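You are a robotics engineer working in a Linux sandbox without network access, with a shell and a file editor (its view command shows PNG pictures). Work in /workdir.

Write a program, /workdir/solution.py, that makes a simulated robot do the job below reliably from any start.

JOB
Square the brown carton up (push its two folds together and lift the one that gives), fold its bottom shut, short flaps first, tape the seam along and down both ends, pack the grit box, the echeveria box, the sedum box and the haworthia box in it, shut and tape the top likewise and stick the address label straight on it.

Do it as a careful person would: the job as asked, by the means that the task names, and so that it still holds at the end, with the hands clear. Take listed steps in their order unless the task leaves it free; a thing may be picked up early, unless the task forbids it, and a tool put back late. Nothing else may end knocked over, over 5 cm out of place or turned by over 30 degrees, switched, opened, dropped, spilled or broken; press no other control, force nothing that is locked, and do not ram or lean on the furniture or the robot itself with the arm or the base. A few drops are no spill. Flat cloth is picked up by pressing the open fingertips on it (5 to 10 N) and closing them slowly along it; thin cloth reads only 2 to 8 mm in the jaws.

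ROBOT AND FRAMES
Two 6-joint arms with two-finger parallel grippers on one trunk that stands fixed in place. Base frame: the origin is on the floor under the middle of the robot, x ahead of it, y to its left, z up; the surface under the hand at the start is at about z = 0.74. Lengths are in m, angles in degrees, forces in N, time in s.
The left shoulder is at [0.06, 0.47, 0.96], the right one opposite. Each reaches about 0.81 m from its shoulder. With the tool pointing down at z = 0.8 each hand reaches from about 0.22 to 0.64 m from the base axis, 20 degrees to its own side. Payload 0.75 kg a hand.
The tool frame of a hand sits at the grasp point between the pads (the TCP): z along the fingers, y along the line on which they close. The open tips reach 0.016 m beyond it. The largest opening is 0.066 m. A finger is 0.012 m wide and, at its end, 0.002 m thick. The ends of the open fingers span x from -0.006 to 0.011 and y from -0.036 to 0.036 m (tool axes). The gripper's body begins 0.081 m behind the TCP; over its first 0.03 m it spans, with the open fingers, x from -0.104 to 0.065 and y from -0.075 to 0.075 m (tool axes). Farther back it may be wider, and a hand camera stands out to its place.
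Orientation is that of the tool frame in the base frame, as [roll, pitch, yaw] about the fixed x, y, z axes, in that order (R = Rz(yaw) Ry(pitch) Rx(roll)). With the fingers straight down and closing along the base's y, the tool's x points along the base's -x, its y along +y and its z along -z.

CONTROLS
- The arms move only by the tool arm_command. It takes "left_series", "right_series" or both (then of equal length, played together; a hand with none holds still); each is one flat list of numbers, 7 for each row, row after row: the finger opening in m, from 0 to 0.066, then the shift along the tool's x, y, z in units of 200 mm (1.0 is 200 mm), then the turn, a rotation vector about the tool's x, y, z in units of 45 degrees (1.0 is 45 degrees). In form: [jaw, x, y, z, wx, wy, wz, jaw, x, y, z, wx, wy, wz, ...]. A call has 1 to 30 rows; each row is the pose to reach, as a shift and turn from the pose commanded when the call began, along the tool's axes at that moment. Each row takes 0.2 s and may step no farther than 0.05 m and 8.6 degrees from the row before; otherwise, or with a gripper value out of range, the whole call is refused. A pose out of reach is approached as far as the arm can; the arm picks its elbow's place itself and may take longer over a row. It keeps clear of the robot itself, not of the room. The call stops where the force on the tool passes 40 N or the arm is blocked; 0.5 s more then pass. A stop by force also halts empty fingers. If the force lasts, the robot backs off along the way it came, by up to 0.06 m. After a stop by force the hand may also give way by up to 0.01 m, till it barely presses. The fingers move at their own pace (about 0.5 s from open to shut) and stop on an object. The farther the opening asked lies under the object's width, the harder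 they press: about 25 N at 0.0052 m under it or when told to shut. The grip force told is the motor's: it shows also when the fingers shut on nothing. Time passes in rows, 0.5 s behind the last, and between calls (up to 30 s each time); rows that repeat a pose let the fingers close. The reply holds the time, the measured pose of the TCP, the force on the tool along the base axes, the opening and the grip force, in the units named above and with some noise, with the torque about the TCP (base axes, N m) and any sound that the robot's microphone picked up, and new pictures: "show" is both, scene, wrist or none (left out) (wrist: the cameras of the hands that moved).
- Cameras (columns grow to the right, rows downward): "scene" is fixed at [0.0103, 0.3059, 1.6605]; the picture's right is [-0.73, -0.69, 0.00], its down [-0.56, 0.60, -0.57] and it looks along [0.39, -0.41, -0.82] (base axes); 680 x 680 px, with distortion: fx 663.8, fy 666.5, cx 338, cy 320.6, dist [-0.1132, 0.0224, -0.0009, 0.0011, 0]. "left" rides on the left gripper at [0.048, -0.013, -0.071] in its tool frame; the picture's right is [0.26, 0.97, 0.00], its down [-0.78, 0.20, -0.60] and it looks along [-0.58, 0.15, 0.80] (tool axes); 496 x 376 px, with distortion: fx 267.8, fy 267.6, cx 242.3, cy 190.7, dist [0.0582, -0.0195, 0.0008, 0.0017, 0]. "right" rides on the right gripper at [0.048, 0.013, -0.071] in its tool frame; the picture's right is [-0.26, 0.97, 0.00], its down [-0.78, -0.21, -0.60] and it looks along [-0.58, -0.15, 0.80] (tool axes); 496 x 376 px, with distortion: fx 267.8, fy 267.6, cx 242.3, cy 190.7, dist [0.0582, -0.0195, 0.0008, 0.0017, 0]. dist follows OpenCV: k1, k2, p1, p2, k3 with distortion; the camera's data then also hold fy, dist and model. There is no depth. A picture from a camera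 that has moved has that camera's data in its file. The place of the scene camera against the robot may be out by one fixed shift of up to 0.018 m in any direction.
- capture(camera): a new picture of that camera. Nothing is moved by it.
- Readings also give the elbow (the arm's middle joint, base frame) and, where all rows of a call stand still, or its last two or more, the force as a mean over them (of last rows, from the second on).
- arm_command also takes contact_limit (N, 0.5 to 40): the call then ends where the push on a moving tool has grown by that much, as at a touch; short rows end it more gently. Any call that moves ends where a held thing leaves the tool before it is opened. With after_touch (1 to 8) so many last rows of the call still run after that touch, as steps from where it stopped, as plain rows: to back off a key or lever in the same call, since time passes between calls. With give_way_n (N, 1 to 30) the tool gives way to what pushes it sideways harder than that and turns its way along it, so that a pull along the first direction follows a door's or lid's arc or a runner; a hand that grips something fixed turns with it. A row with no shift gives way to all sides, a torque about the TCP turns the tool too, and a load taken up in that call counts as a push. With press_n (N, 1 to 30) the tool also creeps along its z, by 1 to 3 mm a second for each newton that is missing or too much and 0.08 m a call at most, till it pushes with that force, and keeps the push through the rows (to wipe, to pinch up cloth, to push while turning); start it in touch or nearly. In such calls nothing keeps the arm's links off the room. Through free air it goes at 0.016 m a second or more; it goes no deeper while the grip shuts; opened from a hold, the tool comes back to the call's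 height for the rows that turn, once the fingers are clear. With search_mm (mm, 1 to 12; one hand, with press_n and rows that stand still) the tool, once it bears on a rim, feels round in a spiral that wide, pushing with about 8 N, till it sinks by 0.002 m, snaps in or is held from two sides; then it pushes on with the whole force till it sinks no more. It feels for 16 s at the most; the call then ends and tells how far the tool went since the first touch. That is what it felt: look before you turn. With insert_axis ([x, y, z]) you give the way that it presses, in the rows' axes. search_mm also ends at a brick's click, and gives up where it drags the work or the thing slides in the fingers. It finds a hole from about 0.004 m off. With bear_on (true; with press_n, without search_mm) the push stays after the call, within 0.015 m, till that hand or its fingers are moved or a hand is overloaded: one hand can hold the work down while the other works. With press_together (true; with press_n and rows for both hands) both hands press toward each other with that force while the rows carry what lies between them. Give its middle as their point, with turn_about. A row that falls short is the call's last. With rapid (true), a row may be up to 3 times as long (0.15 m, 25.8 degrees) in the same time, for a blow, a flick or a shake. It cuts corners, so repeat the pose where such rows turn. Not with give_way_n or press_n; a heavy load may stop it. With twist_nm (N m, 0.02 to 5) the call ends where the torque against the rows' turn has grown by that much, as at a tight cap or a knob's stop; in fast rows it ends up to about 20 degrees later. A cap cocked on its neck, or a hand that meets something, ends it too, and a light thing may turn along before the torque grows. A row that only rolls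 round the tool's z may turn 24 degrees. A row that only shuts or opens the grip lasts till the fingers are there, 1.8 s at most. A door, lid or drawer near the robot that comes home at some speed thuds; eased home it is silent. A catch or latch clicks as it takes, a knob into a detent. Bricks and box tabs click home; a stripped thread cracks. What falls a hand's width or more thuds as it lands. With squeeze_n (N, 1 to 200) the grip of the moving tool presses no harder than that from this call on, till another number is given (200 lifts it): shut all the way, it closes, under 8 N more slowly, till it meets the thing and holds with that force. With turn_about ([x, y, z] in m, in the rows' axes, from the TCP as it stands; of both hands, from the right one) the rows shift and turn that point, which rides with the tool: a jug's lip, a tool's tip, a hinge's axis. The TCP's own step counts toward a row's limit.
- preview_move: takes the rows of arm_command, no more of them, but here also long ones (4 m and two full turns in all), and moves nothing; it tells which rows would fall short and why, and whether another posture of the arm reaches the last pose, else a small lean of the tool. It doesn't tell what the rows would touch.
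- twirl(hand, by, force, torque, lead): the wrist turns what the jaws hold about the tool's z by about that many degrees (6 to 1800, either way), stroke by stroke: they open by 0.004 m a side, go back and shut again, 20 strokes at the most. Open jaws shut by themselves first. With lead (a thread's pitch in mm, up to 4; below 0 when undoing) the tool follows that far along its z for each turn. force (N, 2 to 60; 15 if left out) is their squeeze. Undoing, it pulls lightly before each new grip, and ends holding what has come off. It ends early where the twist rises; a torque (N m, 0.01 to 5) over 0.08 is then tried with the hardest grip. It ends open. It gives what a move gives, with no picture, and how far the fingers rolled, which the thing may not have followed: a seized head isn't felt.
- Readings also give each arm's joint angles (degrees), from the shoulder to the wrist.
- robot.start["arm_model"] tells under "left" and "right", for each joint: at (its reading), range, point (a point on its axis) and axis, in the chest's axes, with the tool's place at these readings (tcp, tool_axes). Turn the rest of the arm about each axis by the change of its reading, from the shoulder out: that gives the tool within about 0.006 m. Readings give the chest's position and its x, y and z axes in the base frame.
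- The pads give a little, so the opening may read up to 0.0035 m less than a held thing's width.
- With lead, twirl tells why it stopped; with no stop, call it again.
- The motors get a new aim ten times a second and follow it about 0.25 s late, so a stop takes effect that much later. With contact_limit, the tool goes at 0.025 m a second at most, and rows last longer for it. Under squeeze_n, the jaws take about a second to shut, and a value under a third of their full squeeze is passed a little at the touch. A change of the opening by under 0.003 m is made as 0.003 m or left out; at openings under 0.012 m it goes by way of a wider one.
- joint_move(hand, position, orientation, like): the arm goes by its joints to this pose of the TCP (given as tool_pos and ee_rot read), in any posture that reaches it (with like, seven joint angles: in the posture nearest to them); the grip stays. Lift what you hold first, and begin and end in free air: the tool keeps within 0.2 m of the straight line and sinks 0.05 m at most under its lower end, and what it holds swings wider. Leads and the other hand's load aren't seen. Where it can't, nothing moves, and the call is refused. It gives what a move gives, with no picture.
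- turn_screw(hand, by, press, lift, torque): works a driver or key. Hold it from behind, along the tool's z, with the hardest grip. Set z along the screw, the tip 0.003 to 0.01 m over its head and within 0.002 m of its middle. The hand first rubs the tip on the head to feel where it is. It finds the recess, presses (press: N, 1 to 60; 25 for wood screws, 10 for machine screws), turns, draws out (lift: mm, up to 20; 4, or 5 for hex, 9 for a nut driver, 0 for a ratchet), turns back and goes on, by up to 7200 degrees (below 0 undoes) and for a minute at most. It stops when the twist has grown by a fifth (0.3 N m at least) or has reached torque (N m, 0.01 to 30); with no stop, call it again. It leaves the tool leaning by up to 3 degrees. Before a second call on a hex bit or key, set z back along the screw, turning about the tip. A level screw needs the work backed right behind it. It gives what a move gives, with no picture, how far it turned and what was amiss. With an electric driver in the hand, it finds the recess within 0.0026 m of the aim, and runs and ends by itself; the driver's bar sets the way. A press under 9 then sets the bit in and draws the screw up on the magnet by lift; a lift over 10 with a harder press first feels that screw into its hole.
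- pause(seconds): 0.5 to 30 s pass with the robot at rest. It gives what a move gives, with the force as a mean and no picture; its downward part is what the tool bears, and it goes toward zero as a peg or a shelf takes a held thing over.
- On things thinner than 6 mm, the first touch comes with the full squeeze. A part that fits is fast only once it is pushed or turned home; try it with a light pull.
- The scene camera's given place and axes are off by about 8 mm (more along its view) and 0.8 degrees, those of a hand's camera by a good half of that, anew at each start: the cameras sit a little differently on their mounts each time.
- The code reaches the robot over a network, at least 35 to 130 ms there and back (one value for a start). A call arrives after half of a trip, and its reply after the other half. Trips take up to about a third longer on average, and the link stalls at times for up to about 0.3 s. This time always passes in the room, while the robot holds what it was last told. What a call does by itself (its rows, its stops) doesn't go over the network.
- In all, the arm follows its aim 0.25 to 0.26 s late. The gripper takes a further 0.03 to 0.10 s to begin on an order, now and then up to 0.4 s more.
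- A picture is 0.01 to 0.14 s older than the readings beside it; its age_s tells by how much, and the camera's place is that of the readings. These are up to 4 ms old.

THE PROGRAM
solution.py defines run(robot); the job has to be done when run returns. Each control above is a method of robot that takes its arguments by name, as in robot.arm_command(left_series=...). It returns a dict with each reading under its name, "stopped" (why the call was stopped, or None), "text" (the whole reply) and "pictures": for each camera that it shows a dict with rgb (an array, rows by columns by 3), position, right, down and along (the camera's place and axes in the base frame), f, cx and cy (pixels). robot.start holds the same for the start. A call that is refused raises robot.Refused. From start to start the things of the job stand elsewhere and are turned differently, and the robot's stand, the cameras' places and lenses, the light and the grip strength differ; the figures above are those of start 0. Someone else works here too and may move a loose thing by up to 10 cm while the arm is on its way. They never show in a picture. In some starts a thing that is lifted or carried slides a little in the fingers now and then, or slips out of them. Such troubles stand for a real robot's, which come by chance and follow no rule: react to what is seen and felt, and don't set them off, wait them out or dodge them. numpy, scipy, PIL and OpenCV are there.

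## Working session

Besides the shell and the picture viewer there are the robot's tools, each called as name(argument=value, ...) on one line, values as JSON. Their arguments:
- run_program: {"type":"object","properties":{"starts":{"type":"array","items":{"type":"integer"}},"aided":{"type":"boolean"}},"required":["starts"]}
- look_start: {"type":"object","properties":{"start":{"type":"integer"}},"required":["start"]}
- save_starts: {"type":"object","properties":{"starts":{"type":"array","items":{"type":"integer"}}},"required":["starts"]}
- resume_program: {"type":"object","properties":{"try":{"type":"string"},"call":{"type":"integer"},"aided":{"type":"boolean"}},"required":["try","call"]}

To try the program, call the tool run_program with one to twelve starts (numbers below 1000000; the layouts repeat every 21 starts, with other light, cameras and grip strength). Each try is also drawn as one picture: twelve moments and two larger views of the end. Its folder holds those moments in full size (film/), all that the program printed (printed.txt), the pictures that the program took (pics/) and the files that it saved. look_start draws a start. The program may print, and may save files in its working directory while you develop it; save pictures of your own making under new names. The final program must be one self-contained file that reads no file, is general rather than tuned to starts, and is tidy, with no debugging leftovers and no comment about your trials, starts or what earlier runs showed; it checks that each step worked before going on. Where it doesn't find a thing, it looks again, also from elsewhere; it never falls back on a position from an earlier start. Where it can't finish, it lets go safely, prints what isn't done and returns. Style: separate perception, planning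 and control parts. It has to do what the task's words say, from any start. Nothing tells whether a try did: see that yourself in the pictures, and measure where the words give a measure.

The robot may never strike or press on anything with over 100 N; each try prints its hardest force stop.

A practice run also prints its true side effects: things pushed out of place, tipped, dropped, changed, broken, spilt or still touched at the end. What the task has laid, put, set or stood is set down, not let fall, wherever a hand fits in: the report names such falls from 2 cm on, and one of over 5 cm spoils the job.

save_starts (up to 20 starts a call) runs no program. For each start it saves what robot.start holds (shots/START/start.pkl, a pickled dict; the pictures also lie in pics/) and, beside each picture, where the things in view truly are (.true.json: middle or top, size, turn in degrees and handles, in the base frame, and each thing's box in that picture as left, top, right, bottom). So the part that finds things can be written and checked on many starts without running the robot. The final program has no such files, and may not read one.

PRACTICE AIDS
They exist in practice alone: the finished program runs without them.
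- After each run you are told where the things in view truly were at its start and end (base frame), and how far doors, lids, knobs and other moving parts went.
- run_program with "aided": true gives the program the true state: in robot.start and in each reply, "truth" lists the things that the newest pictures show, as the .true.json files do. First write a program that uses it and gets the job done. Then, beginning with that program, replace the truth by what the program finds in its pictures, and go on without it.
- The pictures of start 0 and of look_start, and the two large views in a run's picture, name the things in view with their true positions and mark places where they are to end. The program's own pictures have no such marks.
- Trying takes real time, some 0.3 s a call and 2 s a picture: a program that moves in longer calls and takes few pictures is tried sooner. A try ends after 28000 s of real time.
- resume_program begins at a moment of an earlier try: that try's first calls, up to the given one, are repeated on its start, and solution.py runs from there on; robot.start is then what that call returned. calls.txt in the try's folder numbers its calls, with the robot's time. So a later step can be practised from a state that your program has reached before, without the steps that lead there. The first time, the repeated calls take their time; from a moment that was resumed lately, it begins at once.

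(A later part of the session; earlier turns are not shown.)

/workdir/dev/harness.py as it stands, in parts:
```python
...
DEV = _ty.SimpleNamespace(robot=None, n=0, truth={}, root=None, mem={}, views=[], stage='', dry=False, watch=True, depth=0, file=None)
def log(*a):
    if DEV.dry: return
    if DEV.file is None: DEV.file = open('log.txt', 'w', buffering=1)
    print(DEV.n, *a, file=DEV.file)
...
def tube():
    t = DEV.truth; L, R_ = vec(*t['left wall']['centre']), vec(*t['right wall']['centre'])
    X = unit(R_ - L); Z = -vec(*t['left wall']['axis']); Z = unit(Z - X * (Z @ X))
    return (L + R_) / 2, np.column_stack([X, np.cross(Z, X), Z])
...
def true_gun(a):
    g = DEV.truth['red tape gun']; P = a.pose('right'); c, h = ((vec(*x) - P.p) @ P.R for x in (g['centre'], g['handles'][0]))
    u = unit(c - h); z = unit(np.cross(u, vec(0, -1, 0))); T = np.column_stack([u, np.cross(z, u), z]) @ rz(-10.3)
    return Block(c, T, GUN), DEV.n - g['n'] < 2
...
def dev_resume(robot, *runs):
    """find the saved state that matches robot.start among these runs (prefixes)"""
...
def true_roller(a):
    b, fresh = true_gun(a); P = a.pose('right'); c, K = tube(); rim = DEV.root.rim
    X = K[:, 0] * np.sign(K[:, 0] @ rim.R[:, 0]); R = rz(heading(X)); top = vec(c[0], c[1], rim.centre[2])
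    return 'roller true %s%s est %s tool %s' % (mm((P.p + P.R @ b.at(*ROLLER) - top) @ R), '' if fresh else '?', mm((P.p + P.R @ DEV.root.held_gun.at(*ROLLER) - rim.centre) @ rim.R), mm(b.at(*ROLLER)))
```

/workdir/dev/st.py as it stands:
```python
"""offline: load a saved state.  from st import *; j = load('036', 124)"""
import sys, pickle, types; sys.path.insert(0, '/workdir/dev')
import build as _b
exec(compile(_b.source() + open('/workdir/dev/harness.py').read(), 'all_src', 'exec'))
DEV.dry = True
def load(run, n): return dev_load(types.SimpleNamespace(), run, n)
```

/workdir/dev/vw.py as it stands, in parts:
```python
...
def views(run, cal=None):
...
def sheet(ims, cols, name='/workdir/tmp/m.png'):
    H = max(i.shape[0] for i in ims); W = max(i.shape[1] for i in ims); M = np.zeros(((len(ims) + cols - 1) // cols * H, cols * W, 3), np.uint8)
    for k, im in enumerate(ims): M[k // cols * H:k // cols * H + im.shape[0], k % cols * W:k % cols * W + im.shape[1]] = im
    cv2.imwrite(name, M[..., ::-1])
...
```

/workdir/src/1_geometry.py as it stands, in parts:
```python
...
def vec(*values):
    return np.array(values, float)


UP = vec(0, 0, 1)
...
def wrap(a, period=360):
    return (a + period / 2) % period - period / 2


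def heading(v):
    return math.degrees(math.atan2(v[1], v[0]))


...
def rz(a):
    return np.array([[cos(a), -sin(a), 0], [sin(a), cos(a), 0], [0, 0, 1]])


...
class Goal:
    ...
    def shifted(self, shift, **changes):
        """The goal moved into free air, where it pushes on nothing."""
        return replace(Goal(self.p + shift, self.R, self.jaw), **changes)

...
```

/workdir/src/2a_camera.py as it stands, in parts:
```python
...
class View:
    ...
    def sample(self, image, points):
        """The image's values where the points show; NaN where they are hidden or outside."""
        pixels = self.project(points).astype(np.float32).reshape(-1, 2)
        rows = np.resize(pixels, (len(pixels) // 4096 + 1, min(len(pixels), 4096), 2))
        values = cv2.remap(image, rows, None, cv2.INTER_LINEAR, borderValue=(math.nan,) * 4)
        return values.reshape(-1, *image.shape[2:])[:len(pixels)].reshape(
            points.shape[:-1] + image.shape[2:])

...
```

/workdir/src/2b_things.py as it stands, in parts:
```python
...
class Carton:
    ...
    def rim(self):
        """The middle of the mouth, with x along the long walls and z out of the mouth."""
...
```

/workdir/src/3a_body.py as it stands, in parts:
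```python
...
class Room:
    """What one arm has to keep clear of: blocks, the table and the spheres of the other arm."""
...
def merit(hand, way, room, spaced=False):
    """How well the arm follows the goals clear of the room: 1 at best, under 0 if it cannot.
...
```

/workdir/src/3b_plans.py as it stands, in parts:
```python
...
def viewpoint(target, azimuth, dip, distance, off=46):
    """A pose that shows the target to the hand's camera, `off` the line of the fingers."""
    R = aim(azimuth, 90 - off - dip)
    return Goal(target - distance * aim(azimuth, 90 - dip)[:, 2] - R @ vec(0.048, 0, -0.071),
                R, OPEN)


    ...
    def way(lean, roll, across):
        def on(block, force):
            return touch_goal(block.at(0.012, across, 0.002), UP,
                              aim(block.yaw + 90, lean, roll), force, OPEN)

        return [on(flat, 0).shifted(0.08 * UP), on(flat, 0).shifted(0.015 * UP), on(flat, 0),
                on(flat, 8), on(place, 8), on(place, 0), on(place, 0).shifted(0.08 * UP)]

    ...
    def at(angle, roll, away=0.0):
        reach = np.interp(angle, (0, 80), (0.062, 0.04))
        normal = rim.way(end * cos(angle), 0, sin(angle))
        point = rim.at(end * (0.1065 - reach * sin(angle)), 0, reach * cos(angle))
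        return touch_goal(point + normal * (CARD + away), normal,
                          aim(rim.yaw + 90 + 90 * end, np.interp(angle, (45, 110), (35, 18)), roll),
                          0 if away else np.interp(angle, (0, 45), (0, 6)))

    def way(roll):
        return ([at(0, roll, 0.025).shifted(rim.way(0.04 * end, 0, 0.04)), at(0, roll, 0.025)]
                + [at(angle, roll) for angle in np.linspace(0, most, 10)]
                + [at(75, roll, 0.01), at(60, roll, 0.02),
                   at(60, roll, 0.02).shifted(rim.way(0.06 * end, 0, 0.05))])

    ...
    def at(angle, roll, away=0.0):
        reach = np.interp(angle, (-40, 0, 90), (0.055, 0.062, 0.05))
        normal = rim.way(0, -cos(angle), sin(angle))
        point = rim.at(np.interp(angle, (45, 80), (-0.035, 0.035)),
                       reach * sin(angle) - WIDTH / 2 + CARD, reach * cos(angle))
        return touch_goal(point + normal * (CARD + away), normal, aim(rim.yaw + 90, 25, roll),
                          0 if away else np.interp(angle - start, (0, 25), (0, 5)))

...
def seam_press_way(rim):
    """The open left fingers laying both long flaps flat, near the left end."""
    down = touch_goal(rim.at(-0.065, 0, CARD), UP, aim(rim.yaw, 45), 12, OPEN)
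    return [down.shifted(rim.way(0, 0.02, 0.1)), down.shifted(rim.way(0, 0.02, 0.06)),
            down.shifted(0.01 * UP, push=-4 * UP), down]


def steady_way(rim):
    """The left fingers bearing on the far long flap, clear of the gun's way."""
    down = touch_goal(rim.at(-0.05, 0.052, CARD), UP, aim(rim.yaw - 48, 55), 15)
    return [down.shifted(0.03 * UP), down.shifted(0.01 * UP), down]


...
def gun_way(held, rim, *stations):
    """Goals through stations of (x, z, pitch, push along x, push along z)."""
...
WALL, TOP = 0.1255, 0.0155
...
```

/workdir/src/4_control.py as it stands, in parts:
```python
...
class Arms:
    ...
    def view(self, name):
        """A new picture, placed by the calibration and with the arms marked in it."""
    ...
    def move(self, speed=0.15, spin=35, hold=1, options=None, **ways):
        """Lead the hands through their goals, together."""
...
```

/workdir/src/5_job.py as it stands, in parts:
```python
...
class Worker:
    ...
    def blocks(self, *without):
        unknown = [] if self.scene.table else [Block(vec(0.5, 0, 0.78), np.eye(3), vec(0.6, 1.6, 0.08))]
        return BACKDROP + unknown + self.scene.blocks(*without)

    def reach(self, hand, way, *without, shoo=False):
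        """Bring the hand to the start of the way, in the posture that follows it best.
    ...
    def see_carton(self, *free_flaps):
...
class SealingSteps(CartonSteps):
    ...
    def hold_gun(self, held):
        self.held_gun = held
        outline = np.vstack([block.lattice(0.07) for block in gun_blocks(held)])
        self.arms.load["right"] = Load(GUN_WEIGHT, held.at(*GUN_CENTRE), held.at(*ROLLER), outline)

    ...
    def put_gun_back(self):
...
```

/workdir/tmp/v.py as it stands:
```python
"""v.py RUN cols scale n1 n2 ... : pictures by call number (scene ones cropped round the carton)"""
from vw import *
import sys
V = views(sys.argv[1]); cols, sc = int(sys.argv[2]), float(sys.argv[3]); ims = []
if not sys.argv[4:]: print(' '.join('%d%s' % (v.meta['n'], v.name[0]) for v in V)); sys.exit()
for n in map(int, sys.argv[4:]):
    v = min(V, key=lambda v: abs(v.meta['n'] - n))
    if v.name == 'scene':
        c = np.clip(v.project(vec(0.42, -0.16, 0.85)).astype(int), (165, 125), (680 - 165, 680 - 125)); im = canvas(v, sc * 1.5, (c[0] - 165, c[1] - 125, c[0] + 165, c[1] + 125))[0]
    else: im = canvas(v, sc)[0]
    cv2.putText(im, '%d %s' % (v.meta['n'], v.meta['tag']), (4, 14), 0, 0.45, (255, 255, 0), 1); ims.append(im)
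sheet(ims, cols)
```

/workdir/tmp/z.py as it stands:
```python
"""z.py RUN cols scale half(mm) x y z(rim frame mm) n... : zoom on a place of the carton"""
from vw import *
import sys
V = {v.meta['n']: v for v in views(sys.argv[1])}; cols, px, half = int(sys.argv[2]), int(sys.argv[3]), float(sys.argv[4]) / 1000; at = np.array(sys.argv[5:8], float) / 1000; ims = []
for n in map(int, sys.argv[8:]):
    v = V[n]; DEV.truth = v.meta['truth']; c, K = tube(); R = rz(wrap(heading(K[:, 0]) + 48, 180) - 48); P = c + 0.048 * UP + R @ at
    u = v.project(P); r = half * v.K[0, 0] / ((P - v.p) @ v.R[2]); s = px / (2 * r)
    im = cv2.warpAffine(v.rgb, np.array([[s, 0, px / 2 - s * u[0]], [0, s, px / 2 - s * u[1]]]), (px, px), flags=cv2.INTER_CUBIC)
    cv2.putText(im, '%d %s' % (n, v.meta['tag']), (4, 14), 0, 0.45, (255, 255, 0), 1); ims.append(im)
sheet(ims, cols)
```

```bash
cd /workdir && cat > tmp/e.py <<'E'
DRY = ('068_start10/', 872)
def trial(robot):
    j = dev_resume(robot, '068'); j.scene.carton = replace(j.carton, pose=vec(0.401, -0.156, -46.3)); a = j.arms
    j.hold_gun(replace(j.held_gun, centre=j.held_gun.centre + vec(0.001, 0.001, 0.005)))
    def roll(y, *stations):
        lane = replace(j.rim, centre=j.rim.at(0, y, 0)); log('  ', y, stations[-1])
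        a.move(right=gun_way(j.held_gun, lane, *stations), speed=0.04, spin=20)
    roll(0, (0.16, -0.052, -45), (0.19, 0.02, -8), (0.16, 0.05, 0))
    y = -0.046
    roll(y, (0.1, 0.04, 15), (0.1, TOP, 15))
    for x in (0.1, 0.085, 0.089, 0.075, 0.083, 0.065, 0.08, 0.05, 0.075, 0.03): roll(y, (x, TOP, 15, 0, -6))
    roll(y, (0.03, TOP + 0.02, 10)); roll(y, (0.03, TOP + 0.06, 10))
    y = 0.046
    roll(y, (0.1, 0.05, 15)); roll(y, (0.1, TOP, 15), (0.1, TOP, 15, 0, -6)); x = 0.092; roll(y, (x, TOP, 15, 0, -6))
    for d in (0.012, 0.03):
        roll(y, (x, TOP + 0.006, 10), (x - d, TOP + 0.006, 10)); roll(y, (x - d, TOP, 10), (x - d, TOP, 10, 0, -6)); x -= d + 0.01; roll(y, (x, TOP, 10, 0, -6))
    roll(y, (x, TOP + 0.05, 10))
    roll(0, (0.1, 0.05, 15)); roll(0, (0.1, TOP, 15))
    for k, f in enumerate((1, 2, 3, 4)): roll(0, (0.1 - 0.02 * k, TOP, 10, 0, -f), (0.08 - 0.02 * k, TOP, 10, 0, -f))
    roll(0, (0.02, TOP + 0.05, 10)); roll(0, (0.16, 0.07, 0))
E
./go 13
```

```text
end at call 905 real 0 s
dry run ok, calls up to 905
```

resume_program(try="068_start10", call=872, aided=true)

```text
start 10: the program ran to its end; ended at 1163 s after 65 calls; force stops 0; side effects: plant carton back top is still touched; plant carton front top is still touched; post gun is still touched; picture: runs/069_start10/film.png
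truly, at the start (base frame, m): brown carton middle [0.44, -0.105, 0.742], turned -76.0 degrees; grit box middle [0.581, 0.243, 0.756], turned -111.0 degrees; brown carton inside top [0.399, -0.115, 0.818], turned -76.0 degrees; echeveria box middle [0.383, 0.095, 0.76], turned -169.0 degrees; sedum box middle [0.444, 0.252, 0.76], turned 82.0 degrees; haworthia box middle [0.525, 0.133, 0.76], turned 48.0 degrees; address label middle [0.667, 0.105, 0.815], turned -87.0 degrees; brown carton left bottom flap middle [0.352, -0.091, 0.748], turned to 0.0 degrees (shut 90.0, open 0.0); brown carton front bottom flap middle [0.356, -0.126, 0.742], turned to 0.0 degrees (shut 90.0, open 0.0); brown carton left wall middle [0.432, -0.071, 0.748], turned to 2.0 degrees (shut 90.0, open 0.0); brown carton left top flap middle [0.512, -0.051, 0.748], turned to 0.0 degrees (shut 90.0, open 0.0); brown carton back bottom flap middle [0.392, -0.271, 0.751], turned to 0.0 degrees (shut 90.0, open 0.0); brown carton front top flap middle [0.524, -0.084, 0.742], turned to 0.0 degrees (shut 90.0, open 0.0); brown carton back wall middle [0.476, -0.25, 0.751], turned to 178.0 degrees (shut 90.0, open 0.0); brown carton right bottom flap middle [0.405, -0.304, 0.744], turned to -0.0 degrees (shut 90.0, open 0.0); brown carton right wall middle [0.485, -0.285, 0.744], turned to 2.0 degrees (shut 90.0, open 0.0)
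truly, at the end (base frame, m): brown carton middle [0.459, -0.105, 0.79], turned -46.0 degrees; address label middle [0.667, 0.105, 0.815], turned -87.0 degrees; brown carton left top flap middle [0.349, -0.103, 0.834], turned to 90.0 degrees (shut 90.0, open 0.0); red tape gun middle [0.54, -0.312, 1.046], turned -136.0 degrees; brown carton front top flap middle [0.431, -0.131, 0.838], turned to 90.3 degrees (shut 90.0, open 0.0); brown carton back top flap middle [0.371, -0.18, 0.838], turned to 90.3 degrees (shut 90.0, open 0.0); brown carton back wall middle [0.344, -0.207, 0.79], turned to 88.0 degrees (shut 90.0, open 0.0); brown carton right top flap middle [0.453, -0.208, 0.834], turned to 90.0 degrees (shut 90.0, open 0.0); brown carton right wall middle [0.478, -0.237, 0.79], turned to 92.0 degrees (shut 90.0, open 0.0); carton leaflet middle [0.81, -0.201, 0.873], turned -96.0 degrees; label feeder middle [0.7, 0.106, 0.777], turned -87.0 degrees
truly, parts that move: brown carton left bottom flap turns from 90 (shut) to 0 (open) degrees: 0 at the start, 0 to 89.8 on the way, 89.7 at the end; brown carton front bottom flap turns from 90 (shut) to 0 (open) degrees: 0 at the start, 0 to 90.1 on the way, 90 at the end; brown carton left wall turns from 90 (shut) to 0 (open) degrees: 2 at the start, 2 to 92.4 on the way, 92 at the end; brown carton left top flap turns from 90 (shut) to 0 (open) degrees: 0 at the start, 0 to 90 on the way, 90 at the end; brown carton back bottom flap turns from 90 (shut) to 0 (open) degrees: 0 at the start, 0 to 90.1 on the way, 90 at the end; brown carton front top flap turns from 90 (shut) to 0 (open) degrees: 0 at the start, -28.6 to 90.3 on the way, 90.3 at the end; brown carton back wall turns from 90 (shut) to 0 (open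) degrees: 178 at the start, 87.6 to 178 on the way, 88 at the end; brown carton right bottom flap turns from 90 (shut) to 0 (open) degrees: -0 at the start, -0 to 89.8 on the way, 89.7 at the end
end at call 937 real 141 s
```

```bash
cd /workdir && sed -E 's/ +/ /g; s/ODD arm_command //; s/ w22//; s/roller true/T/; s/ est \[[^]]*\]//' runs/069*/log.txt | cut -c1-110 | paste -sd' ' | sed -E 's/ [0-9]+ (-?0\.046|0) \(/\n\1 (/g' | cut -c1-170; ./py tmp/z.py 069 4 300 100 50 0 0 $(./py tmp/v.py 069 4 1 | tr -d 's' | awk '{print $12, $14, $24, $NF}')
```

```text
872 resumed (np.float64(0.599999999999909), '068_start10/', 872)
0 (0.16, 0.05, 0) 875 roll R e[0 1 -2] F[7 1 -2] T [161 -13 48] tool [117 35 149]
-0.046 (0.1, 0.0155, 15) 877 roll R e[0 0 4] F[0 -1 -2] T [103 -61 20] tool [119 36 147]
-0.046 (0.1, 0.0155, 15, 0, -6) 879 roll R e[-1 0 -2] F[-2 0 3] T [99 -63 16] tool [117 37 148]
-0.046 (0.085, 0.0155, 15, 0, -6) 881 roll R e[2 -3 -2] F[4 0 3] T [91 -64 15] tool [118 35 148]
-0.046 (0.089, 0.0155, 15, 0, -6) 883 roll R e[0 0 -2] F[0 1 3] T [90 -63 15] tool [117 36 148]
-0.046 (0.075, 0.0155, 15, 0, -6) 885 roll R e[3 -3 -1] F[4 2 1] T [80 -62 15] tool [117 36 149]
-0.046 (0.083, 0.0155, 15, 0, -6) 887 roll R e[-1 2 -2] F[1 2 4] T [80 -60 16] tool [117 37 148]
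-0.046 (0.065, 0.0155, 15, 0, -6) 889 roll R e[2 -3 -1] F[6 2 2] T [68 -64 16] tool [118 38 147]
-0.046 (0.08, 0.0155, 15, 0, -6) 891 roll R e[-3 2 -1] F[-1 1 1] T [75 -63 16] tool [118 37 147]
-0.046 (0.05, 0.0155, 15, 0, -6) 893 roll R e[1 -2 -2] F[4 2 2] T [53 -63 15] tool [117 37 148]
-0.046 (0.075, 0.0155, 15, 0, -6) 895 roll R e[-4 2 -2] F[-2 1 0] T [71 -65 16] tool [118 36 147]
-0.046 (0.03, 0.0155, 15, 0, -6) 897 roll R e[0 -2 -2] F[3 0 0] T [33 -67 16] tool [119 35 147]
-0.046 (0.03, 0.035500000000000004, 10) 899 roll R e[-1 1 -2] F[0 1 -8] T [30 -62 35] tool [117 36 148]
-0.046 (0.03, 0.0755, 10) 901 roll R e[0 1 -3] F[1 0 -8] T [32 -62 74] tool [118 36 148]
0.046 (0.1, 0.05, 15) 903 roll R e[-2 -1 0] F[-5 -4 -5] T [101 30 52] tool [117 38 148]
0.046 (0.1, 0.0155, 15, 0, -6) 905 roll R e[-1 0 -2] F[-2 -1 3] T [98 28 16] tool [118 38 146]
0.046 (0.092, 0.0155, 15, 0, -6) 907 roll R e[3 -4 -1] F[2 1 4] T [97 27 16] tool [120 37 146]
0.046 (0.08, 0.0215, 10) 909 roll R e[1 1 -2] F[3 2 -4] T [81 28 21] tool [120 37 146]
0.046 (0.08, 0.0155, 10, 0, -6) 911 roll R e[0 1 -1] F[1 0 4] T [81 31 15] tool [118 37 148]
0.046 (0.07, 0.0155, 10, 0, -6) 913 roll R e[4 -3 -2] F[3 1 6] T [78 29 16] tool [119 37 146]
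0.046 (0.04000000000000001, 0.0215, 10) 915 roll R e[2 0 -2] F[6 4 -4] T [43 31 21] tool [118 37 148]
0.046 (0.04000000000000001, 0.0155, 10, 0, -6) 917 roll R e[2 0 -1] F[4 3 4] T [43 28 15] tool [121 38 146]
0.046 (0.030000000000000006, 0.0155, 10, 0, -6) 919 roll R e[3 -4 -1] F[2 0 2] T [36 26 16] tool [120 38 146]
0.046 (0.030000000000000006, 0.0655, 10) 921 roll R e[1 1 -4] F[2 1 -8] T [32 28 62] tool [120 36 147]
0 (0.1, 0.05, 15) 923 roll R e[1 1 -2] F[6 4 -3] T [100 -16 51] tool [118 38 146]
0 (0.1, 0.0155, 15) 925 roll R e[-1 1 3] F[0 1 -2] T [101 -15 20] tool [118 36 148]
0 (0.08, 0.0155, 10, 0, -1) 927 roll R e[1 1 -1] F[5 3 -2] T [84 -16 15] tool [120 36 148]
0 (0.06, 0.0155, 10, 0, -2) 929 roll R e[1 -1 -2] F[6 3 -1] T [62 -19 15] tool [120 37 147]
0 (0.04, 0.0155, 10, 0, -3) 931 roll R e[2 -1 -1] F[5 2 -1] T [45 -19 15] tool [121 37 146]
0 (0.020000000000000004, 0.0155, 10, 0, -4) 933 roll R e[1 -2 -2] F[6 3 0] T [24 -19 15] tool [120 37 147]
0 (0.02, 0.0655, 10) 935 roll R e[-2 1 -3] F[0 0 -7] T [18 -19 63] tool [119 37 147]
0 (0.16, 0.07, 0) 937 roll R e[-2 0 0] F[-6 -1 -6] T [160 -16 67] tool [119 36 152]
```

View /workdir/tmp/m.png

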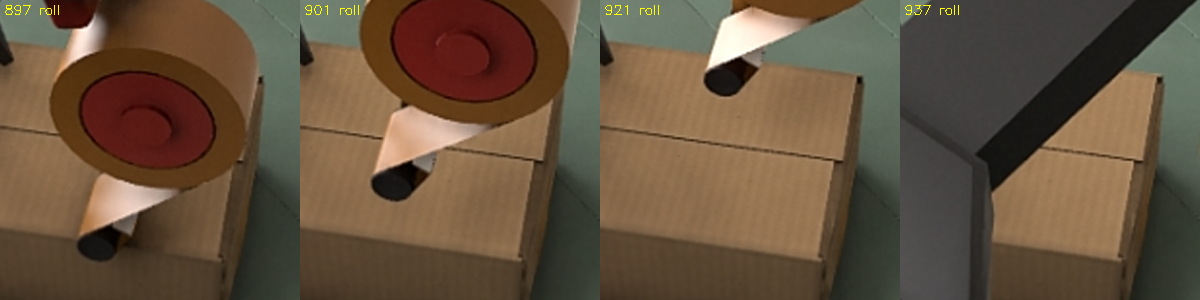

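```bash
cd /workdir && cat > tmp/e.py <<'E'
DRY = ('068_start10/', 872)
def trial(robot):
    j = dev_resume(robot, '068'); j.scene.carton = replace(j.carton, pose=vec(0.401, -0.157, -46.3)); a = j.arms
    def roll(*stations, y=0):
        lane = replace(j.rim, centre=j.rim.at(0, y, 0)); log('  @', y, np.round(stations[-1], 4).tolist())
        a.move(right=gun_way(j.held_gun, lane, *stations), speed=0.04, spin=20)
    roll((0.16, -0.052, -45), (0.19, 0.02, -8), (0.16, 0.05, 0))
    if not DEV.dry: j.hold_gun(true_gun(a)[0])
    roll((0.19, 0.02, -8), (0.16, -0.062, -45)); roll((WALL + 0.004, -0.062, -45))
    for z in (-0.056, -0.046, -0.054, -0.038, -0.052, -0.03, -0.015, 0.0): roll((WALL, z, -45, -5.5))
    roll((WALL, 0.012, -35, -5.5)); roll((WALL, 0.024, -24, -5.5, 1), (0.1, 0.03, -10), (0.094, 0.03, 10))
    roll((0.094, TOP, 15), (0.09, TOP, 15, 0, -6)); roll((0.075, TOP, 15, -1.5, -6)); x = 0.075
    roll((x, TOP + 0.006, 10), (x - 0.03, TOP + 0.006, 10)); roll((x - 0.03, TOP, 10), (x - 0.033, TOP, 10, 0, -6)); roll((0.02, TOP, 5, -1.5, -6))
    pressed = seam_press_way(j.rim)[-1]
    a.move(left=[pressed.shifted(0.02 * UP), pressed.shifted(j.rim.way(-0.02, 0.06, 0.03), jaw=0.0)] + steady_way(j.rim), speed=0.08)
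    for k, f in enumerate((4, 3, 2, 1.2)): roll((0.0 - 0.022 * k, TOP, 10 + 8 * k, -1, -f))
    roll((-0.095, TOP, 45, -1.5, -6)); roll((-0.14, TOP, 55, -1.5, -5)); roll((-0.14, -0.004, 62), (-WALL, -0.006, 62), (-WALL, -0.014, 62, 6))
    for z in (-0.024, -0.034, -0.044, -0.054): roll((-WALL, z, 61, 6, -1))
    for p in (54, 48, 43, 38, 33, 28): roll((-WALL, -0.055, p, 5))
    roll((-0.155, -0.04, 30), (-0.165, 0.05, 30), (-0.15, 0.11, 30), (-0.05, 0.09, 10))
    a.move(left=steady_way(j.rim)[::-1], speed=0.08); j.put_gun_back(); j.see_carton()
    for turn in (0,):
        g = viewpoint(j.rim.at(0.11, 0, -0.04), j.rim.yaw + 130, 55, 0.3, 24); log(merit('right', [g], Room(j.blocks())))
        j.reach('right', [g]); a.view('right')
E
./go 13
```

```text
end at call 937 real 1 s
dry run ok, calls up to 937
```

resume_program(try="068_start10", call=872, aided=true)

```text
start 10: the program ran to its end; ended at 1232 s after 109 calls; force stops 0; side effects: none; picture: runs/070_start10/film.png
truly, at the start (base frame, m): brown carton middle [0.44, -0.105, 0.742], turned -76.0 degrees; grit box middle [0.581, 0.243, 0.756], turned -111.0 degrees; brown carton inside top [0.399, -0.115, 0.818], turned -76.0 degrees; echeveria box middle [0.383, 0.095, 0.76], turned -169.0 degrees; sedum box middle [0.444, 0.252, 0.76], turned 82.0 degrees; haworthia box middle [0.525, 0.133, 0.76], turned 48.0 degrees; address label middle [0.667, 0.105, 0.815], turned -87.0 degrees; brown carton left bottom flap middle [0.352, -0.091, 0.748], turned to 0.0 degrees (shut 90.0, open 0.0); brown carton front bottom flap middle [0.356, -0.126, 0.742], turned to 0.0 degrees (shut 90.0, open 0.0); brown carton left wall middle [0.432, -0.071, 0.748], turned to 2.0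 degrees (shut 90.0, open 0.0); brown carton left top flap middle [0.512, -0.051, 0.748], turned to 0.0 degrees (shut 90.0, open 0.0); brown carton back bottom flap middle [0.392, -0.271, 0.751], turned to 0.0 degrees (shut 90.0, open 0.0); brown carton front top flap middle [0.524, -0.084, 0.742], turned to 0.0 degrees (shut 90.0, open 0.0); brown carton back wall middle [0.476, -0.25, 0.751], turned to 178.0 degrees (shut 90.0, open 0.0); brown carton right bottom flap middle [0.405, -0.304, 0.744], turned to -0.0 degrees (shut 90.0, open 0.0); brown carton right wall middle [0.485, -0.285, 0.744], turned to 2.0 degrees (shut 90.0, open 0.0)
truly, at the end (base frame, m): brown carton middle [0.459, -0.105, 0.79], turned -46.0 degrees; address label middle [0.667, 0.105, 0.815], turned -87.0 degrees; brown carton right top flap middle [0.453, -0.208, 0.834], turned to 89.9 degrees (shut 90.0, open 0.0); brown carton right wall middle [0.478, -0.237, 0.79], turned to 92.0 degrees (shut 90.0, open 0.0); brown carton back top flap middle [0.371, -0.18, 0.838], turned to 90.1 degrees (shut 90.0, open 0.0); brown carton front top flap middle [0.431, -0.131, 0.838], turned to 90.2 degrees (shut 90.0, open 0.0); brown carton back wall middle [0.344, -0.207, 0.79], turned to 88.0 degrees (shut 90.0, open 0.0); brown carton left top flap middle [0.349, -0.103, 0.834], turned to 89.9 degrees (shut 90.0, open 0.0); brown carton left wall middle [0.324, -0.075, 0.79], turned to 92.0 degrees (shut 90.0, open 0.0); red tape gun middle [0.609, -0.526, 0.769], turned -2.0 degrees; carton leaflet middle [0.81, -0.201, 0.873], turned -96.0 degrees
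truly, parts that move: brown carton left bottom flap turns from 90 (shut) to 0 (open) degrees: 0 at the start, 0 to 0 on the way, 0 at the end; brown carton front bottom flap turns from 90 (shut) to 0 (open) degrees: 0 at the start, 0 to 0 on the way, 0 at the end; brown carton left wall turns from 90 (shut) to 0 (open) degrees: 2 at the start, 2 to 92 on the way, 92 at the end; brown carton left top flap turns from 90 (shut) to 0 (open) degrees: 0 at the start, 0 to 89.9 on the way, 89.9 at the end; brown carton back bottom flap turns from 90 (shut) to 0 (open) degrees: 0 at the start, 0 to 0 on the way, 0 at the end; brown carton front top flap turns from 90 (shut) to 0 (open) degrees: 0 at the start, 0 to 90.2 on the way, 90.2 at the end; brown carton back wall turns from 90 (shut) to 0 (open) degrees: 178 at the start, 88 to 178 on the way, 88 at the end; brown carton right bottom flap turns from 90 (shut) to 0 (open) degrees: -0 at the start, -0 to -0 on the way, -0 at the end
end at call 981 real 209 s
```

```bash
cd /workdir && cat > tmp/tl <<'E'
#!/bin/sh
sed -E 's/ +/ /g; s/ODD arm_command //; s/ w2[0-9]//; s/roller true/T/; s/ est \[[^]]*\]//; s/roll R //; s/.heard.: //' /workdir/runs/$1*/log.txt | grep -v " see \|MOVED" | cut -c1-110 | paste -sd' ' | sed -E 's/ [0-9]+ @ /\n/g' | cut -c1-170
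E
chmod +x tmp/tl; tmp/tl 070; ./py tmp/v.py 070 4 1 | tr ' ' '\n' | tail -4 | paste -sd' '; ./py tmp/z.py 070 3 400 130 0 0 -10 $(./py tmp/v.py 070 4 1 | tr -d 'srl' | awk '{print $(NF-3), $(NF-1), $NF}')
```

```text
872 resumed (np.float64(0.599999999999909), '068_start10/', 872)
0 [0.16, 0.05, 0.0] 875 e[1 0 -2] F[8 1 -2] T [162 -12 37] tool [121 36 154]
0 [0.16, -0.062, -45.0] 878 e[0 0 3] F[-11 2 -2] T [158 1 -61] tool [122 35 157]
0 [0.1295, -0.062, -45.0] 880 e[0 -1 -5] F[10 -2 -7] T [127 -1 -67] tool [123 34 157]
0 [0.1255, -0.056, -45.0, -5.5] 881 {'rip'} 882 e[-1 1 0] F[-2 -3 -4] T [127 -2 -67] tool [126 13 159]
0 [0.1255, -0.046, -45.0, -5.5] 884 e[0 0 -5] F[5 -4 -8] T [125 -2 -58] tool [126 15 159]
0 [0.1255, -0.054, -45.0, -5.5] 886 e[0 0 3] F[4 -4 -3] T [125 -2 -58] tool [126 16 159]
0 [0.1255, -0.038, -45.0, -5.5] 887 {'rip'} 888 e[0 0 -6] F[5 -4 -8] T [125 -1 -51] tool [125 15 160]
0 [0.1255, -0.052, -45.0, -5.5] 890 e[-1 1 3] F[3 -4 -2] T [126 -3 -58] tool [127 13 158]
0 [0.1255, -0.03, -45.0, -5.5] 891 {'snap, rip'} 892 e[0 0 -6] F[4 -4 -8] T [126 0 -43] tool [125 14 160]
0 [0.1255, -0.015, -45.0, -5.5] 893 {'rip'} 894 e[0 0 -6] F[5 -3 -8] T [125 -1 -26] tool [125 16 159]
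0 [0.1255, 0.0, -45.0, -5.5] 895 {'rip'} 896 e[0 0 -5] F[4 -4 -7] T [125 -2 -11] tool [127 15 159]
0 [0.1255, 0.012, -35.0, -5.5] 897 {'rip'} 898 e[-7 20 1] F[8 -2 -5] T [97 2 16] tool [127 23 159]
0 [0.094, 0.03, 10.0] 901 e[1 -1 -1] F[5 3 -4] T [100 -2 24] tool [125 35 156]
0 [0.09, 0.0155, 15.0, 0.0, -6.0] 903 e[1 -3 3] F[5 2 4] T [99 -1 15] tool [123 34 157]
0 [0.075, 0.0155, 15.0, -1.5, -6.0] 904 {'rip'} 905 e[-1 -1 3] F[3 -1 5] T [74 -3 15] tool [125 36 156]
0 [0.045, 0.0215, 10.0] 907 e[1 0 2] F[3 2 -4] T [50 0 20] tool [124 36 157]
0 [0.042, 0.0155, 10.0, 0.0, -6.0] 908 {'rip'} 909 e[2 -2 2] F[2 1 4] T [49 -2 14] tool [124 36 155]
0 [0.02, 0.0155, 5.0, -1.5, -6.0] 910 {'rip'} 911 e[-3 2 2] F[-2 -2 1] T [15 -4 14] tool [126 36 155] 913 trial L e[0 0 0] F[-3 3 19] w0 | [401 -156 790] -47 Z[-0.0 0.0 1
0 [0.0, 0.0155, 10.0, -1.0, -4.0] 914 {'rip'} 915 e[-1 1 2] F[2 2 2] T [-3 -2 14] tool [125 36 155]
0 [-0.022, 0.0155, 18.0, -1.0, -3.0] 916 {'rip'} 917 e[1 1 2] F[-2 -4 -1] T [-22 0 15] tool [124 35 155]
0 [-0.044, 0.0155, 26.0, -1.0, -2.0] 918 {'rip'} 919 e[-2 0 2] F[0 -5 -2] T [-47 -4 14] tool [124 37 154]
0 [-0.066, 0.0155, 34.0, -1.0, -1.2] 921 e[0 0 2] F[0 -6 -3] T [-67 -4 15] tool [124 36 153]
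0 [-0.095, 0.0155, 45.0, -1.5, -6.0] 922 {'rip'} 923 e[-1 1 1] F[1 -6 2] T [-98 -5 15] tool [124 25 153]
0 [-0.14, 0.0155, 55.0, -1.5, -5.0] 925 e[-7 1 -8] F[0 -9 -4] T [-160 -12 -7] tool [122 39 153]
0 [-0.1255, -0.014, 62.0, 6.0] 926 {'rip'} 927 e[0 0 3] F[-3 -4 -3] T [-126 -6 -15] tool [123 58 147]
0 [-0.1255, -0.024, 61.0, 6.0, -1.0] 929 e[0 -1 0] F[-4 6 -4] T [-126 -9 -27] tool [123 58 146]
0 [-0.1255, -0.034, 61.0, 6.0, -1.0] 931 e[1 -1 3] F[-4 4 -2] T [-125 -9 -34] tool [124 58 146]
0 [-0.1255, -0.044, 61.0, 6.0, -1.0] 932 {'rip, snap, rip'} 933 e[1 -1 2] F[-5 6 -2] T [-125 -8 -47] tool [123 59 147]
0 [-0.1255, -0.054, 61.0, 6.0, -1.0] 935 e[1 -1 2] F[-3 0 -1] T [-125 -8 -57] tool [123 59 147]
0 [-0.1255, -0.055, 54.0, 5.0] 937 e[-1 1 -2] F[-3 12 -7] T [-126 -10 -59] tool [125 59 145]
0 [-0.1255, -0.055, 48.0, 5.0] 939 e[-1 1 -2] F[-4 11 -6] T [-126 -9 -58] tool [124 59 145]
0 [-0.1255, -0.055, 43.0, 5.0] 941 e[-1 1 -2] F[-3 11 -6] T [-127 -10 -60] tool [124 62 146]
0 [-0.1255, -0.055, 38.0, 5.0] 942 {'snap'} 943 e[-4 2 -2] F[-4 12 -3] T [-128 -11 -59] tool [126 60 145]
0 [-0.1255, -0.055, 33.0, 5.0] 945 e[-6 4 3] F[-5 11 -1] T [-129 -12 -53] tool [127 61 143]
0 [-0.1255, -0.055, 28.0, 5.0] 947 e[-7 5 7] F[-5 11 -1] T [-134 -10 -51] tool [128 63 143]
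0 [-0.05, 0.09, 10.0] 950 e[0 0 -1] F[3 6 -2] T [-58 -5 83] tool [126 48 154] 952 trial L e[1 0 -5] F[-1 1 -4] w0 | [401 -156 790] -46 Z[-0.0 0.0 1.0] btf=90 ftf=90 ltf=9
969l 976r 977s 981r
```

View /workdir/tmp/m.png

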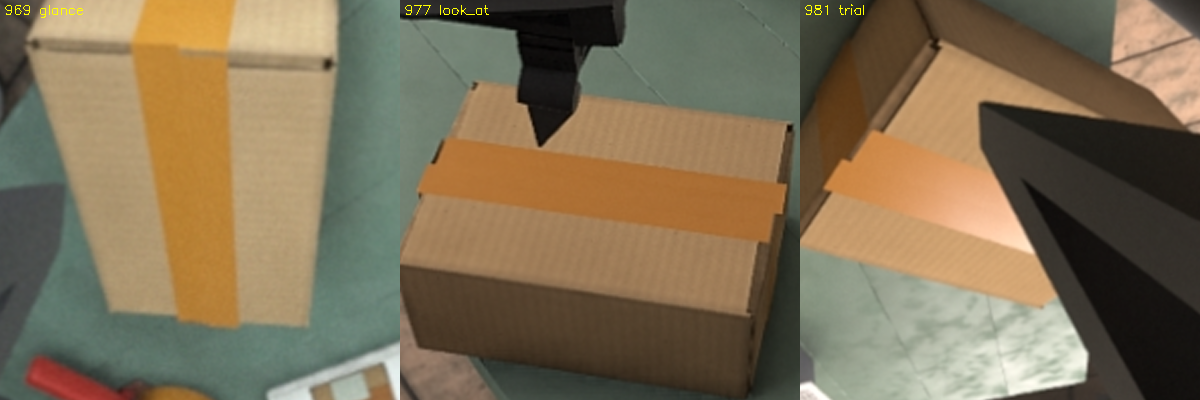

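```bash
cd /workdir && cat > tmp/unfold.py <<'E'
"""unfold.py RUN n... : the left end wall, the top and the right end wall as each picture shows them (2 px/mm)"""
from vw import *
import sys
ims = []
for arg in sys.argv[1:]:
    run, n = arg.split(':'); v = {v.meta['n']: v for v in views(run)}[int(n)]
    DEV.truth = v.meta['truth']; c, K = tube(); R = rz(wrap(heading(K[:, 0]) + 48, 180) - 48); top = c + 0.05 * UP
    s = np.arange(-0.215, 0.215, 0.0005); y = np.arange(0.05, -0.05, -0.0005); E = 0.1118
    P = np.stack(np.broadcast_arrays(np.clip(s, -E, E)[None], y[:, None], -np.maximum(np.abs(s) - E, 0)[None]), -1) @ R.T + top
    im = np.uint8(np.nan_to_num(v.sample(np.float32(v.rgb), P)))
    for d in range(0, 101, 10):
        for sg in (-1, 1): x = int((sg * (E + d / 1000) + 0.215) * 2000); cv2.line(im, (x, 0), (x, 22 if d % 50 else 44), (255, 255, 255), 1)
    cv2.putText(im, arg, (400, 14), 0, 0.45, (255, 255, 0), 1); ims.append(im)
sheet(ims, 1)
E
./py tmp/unfold.py 066:421 066:499 070:969 070:981
```

```text
(no output)
```

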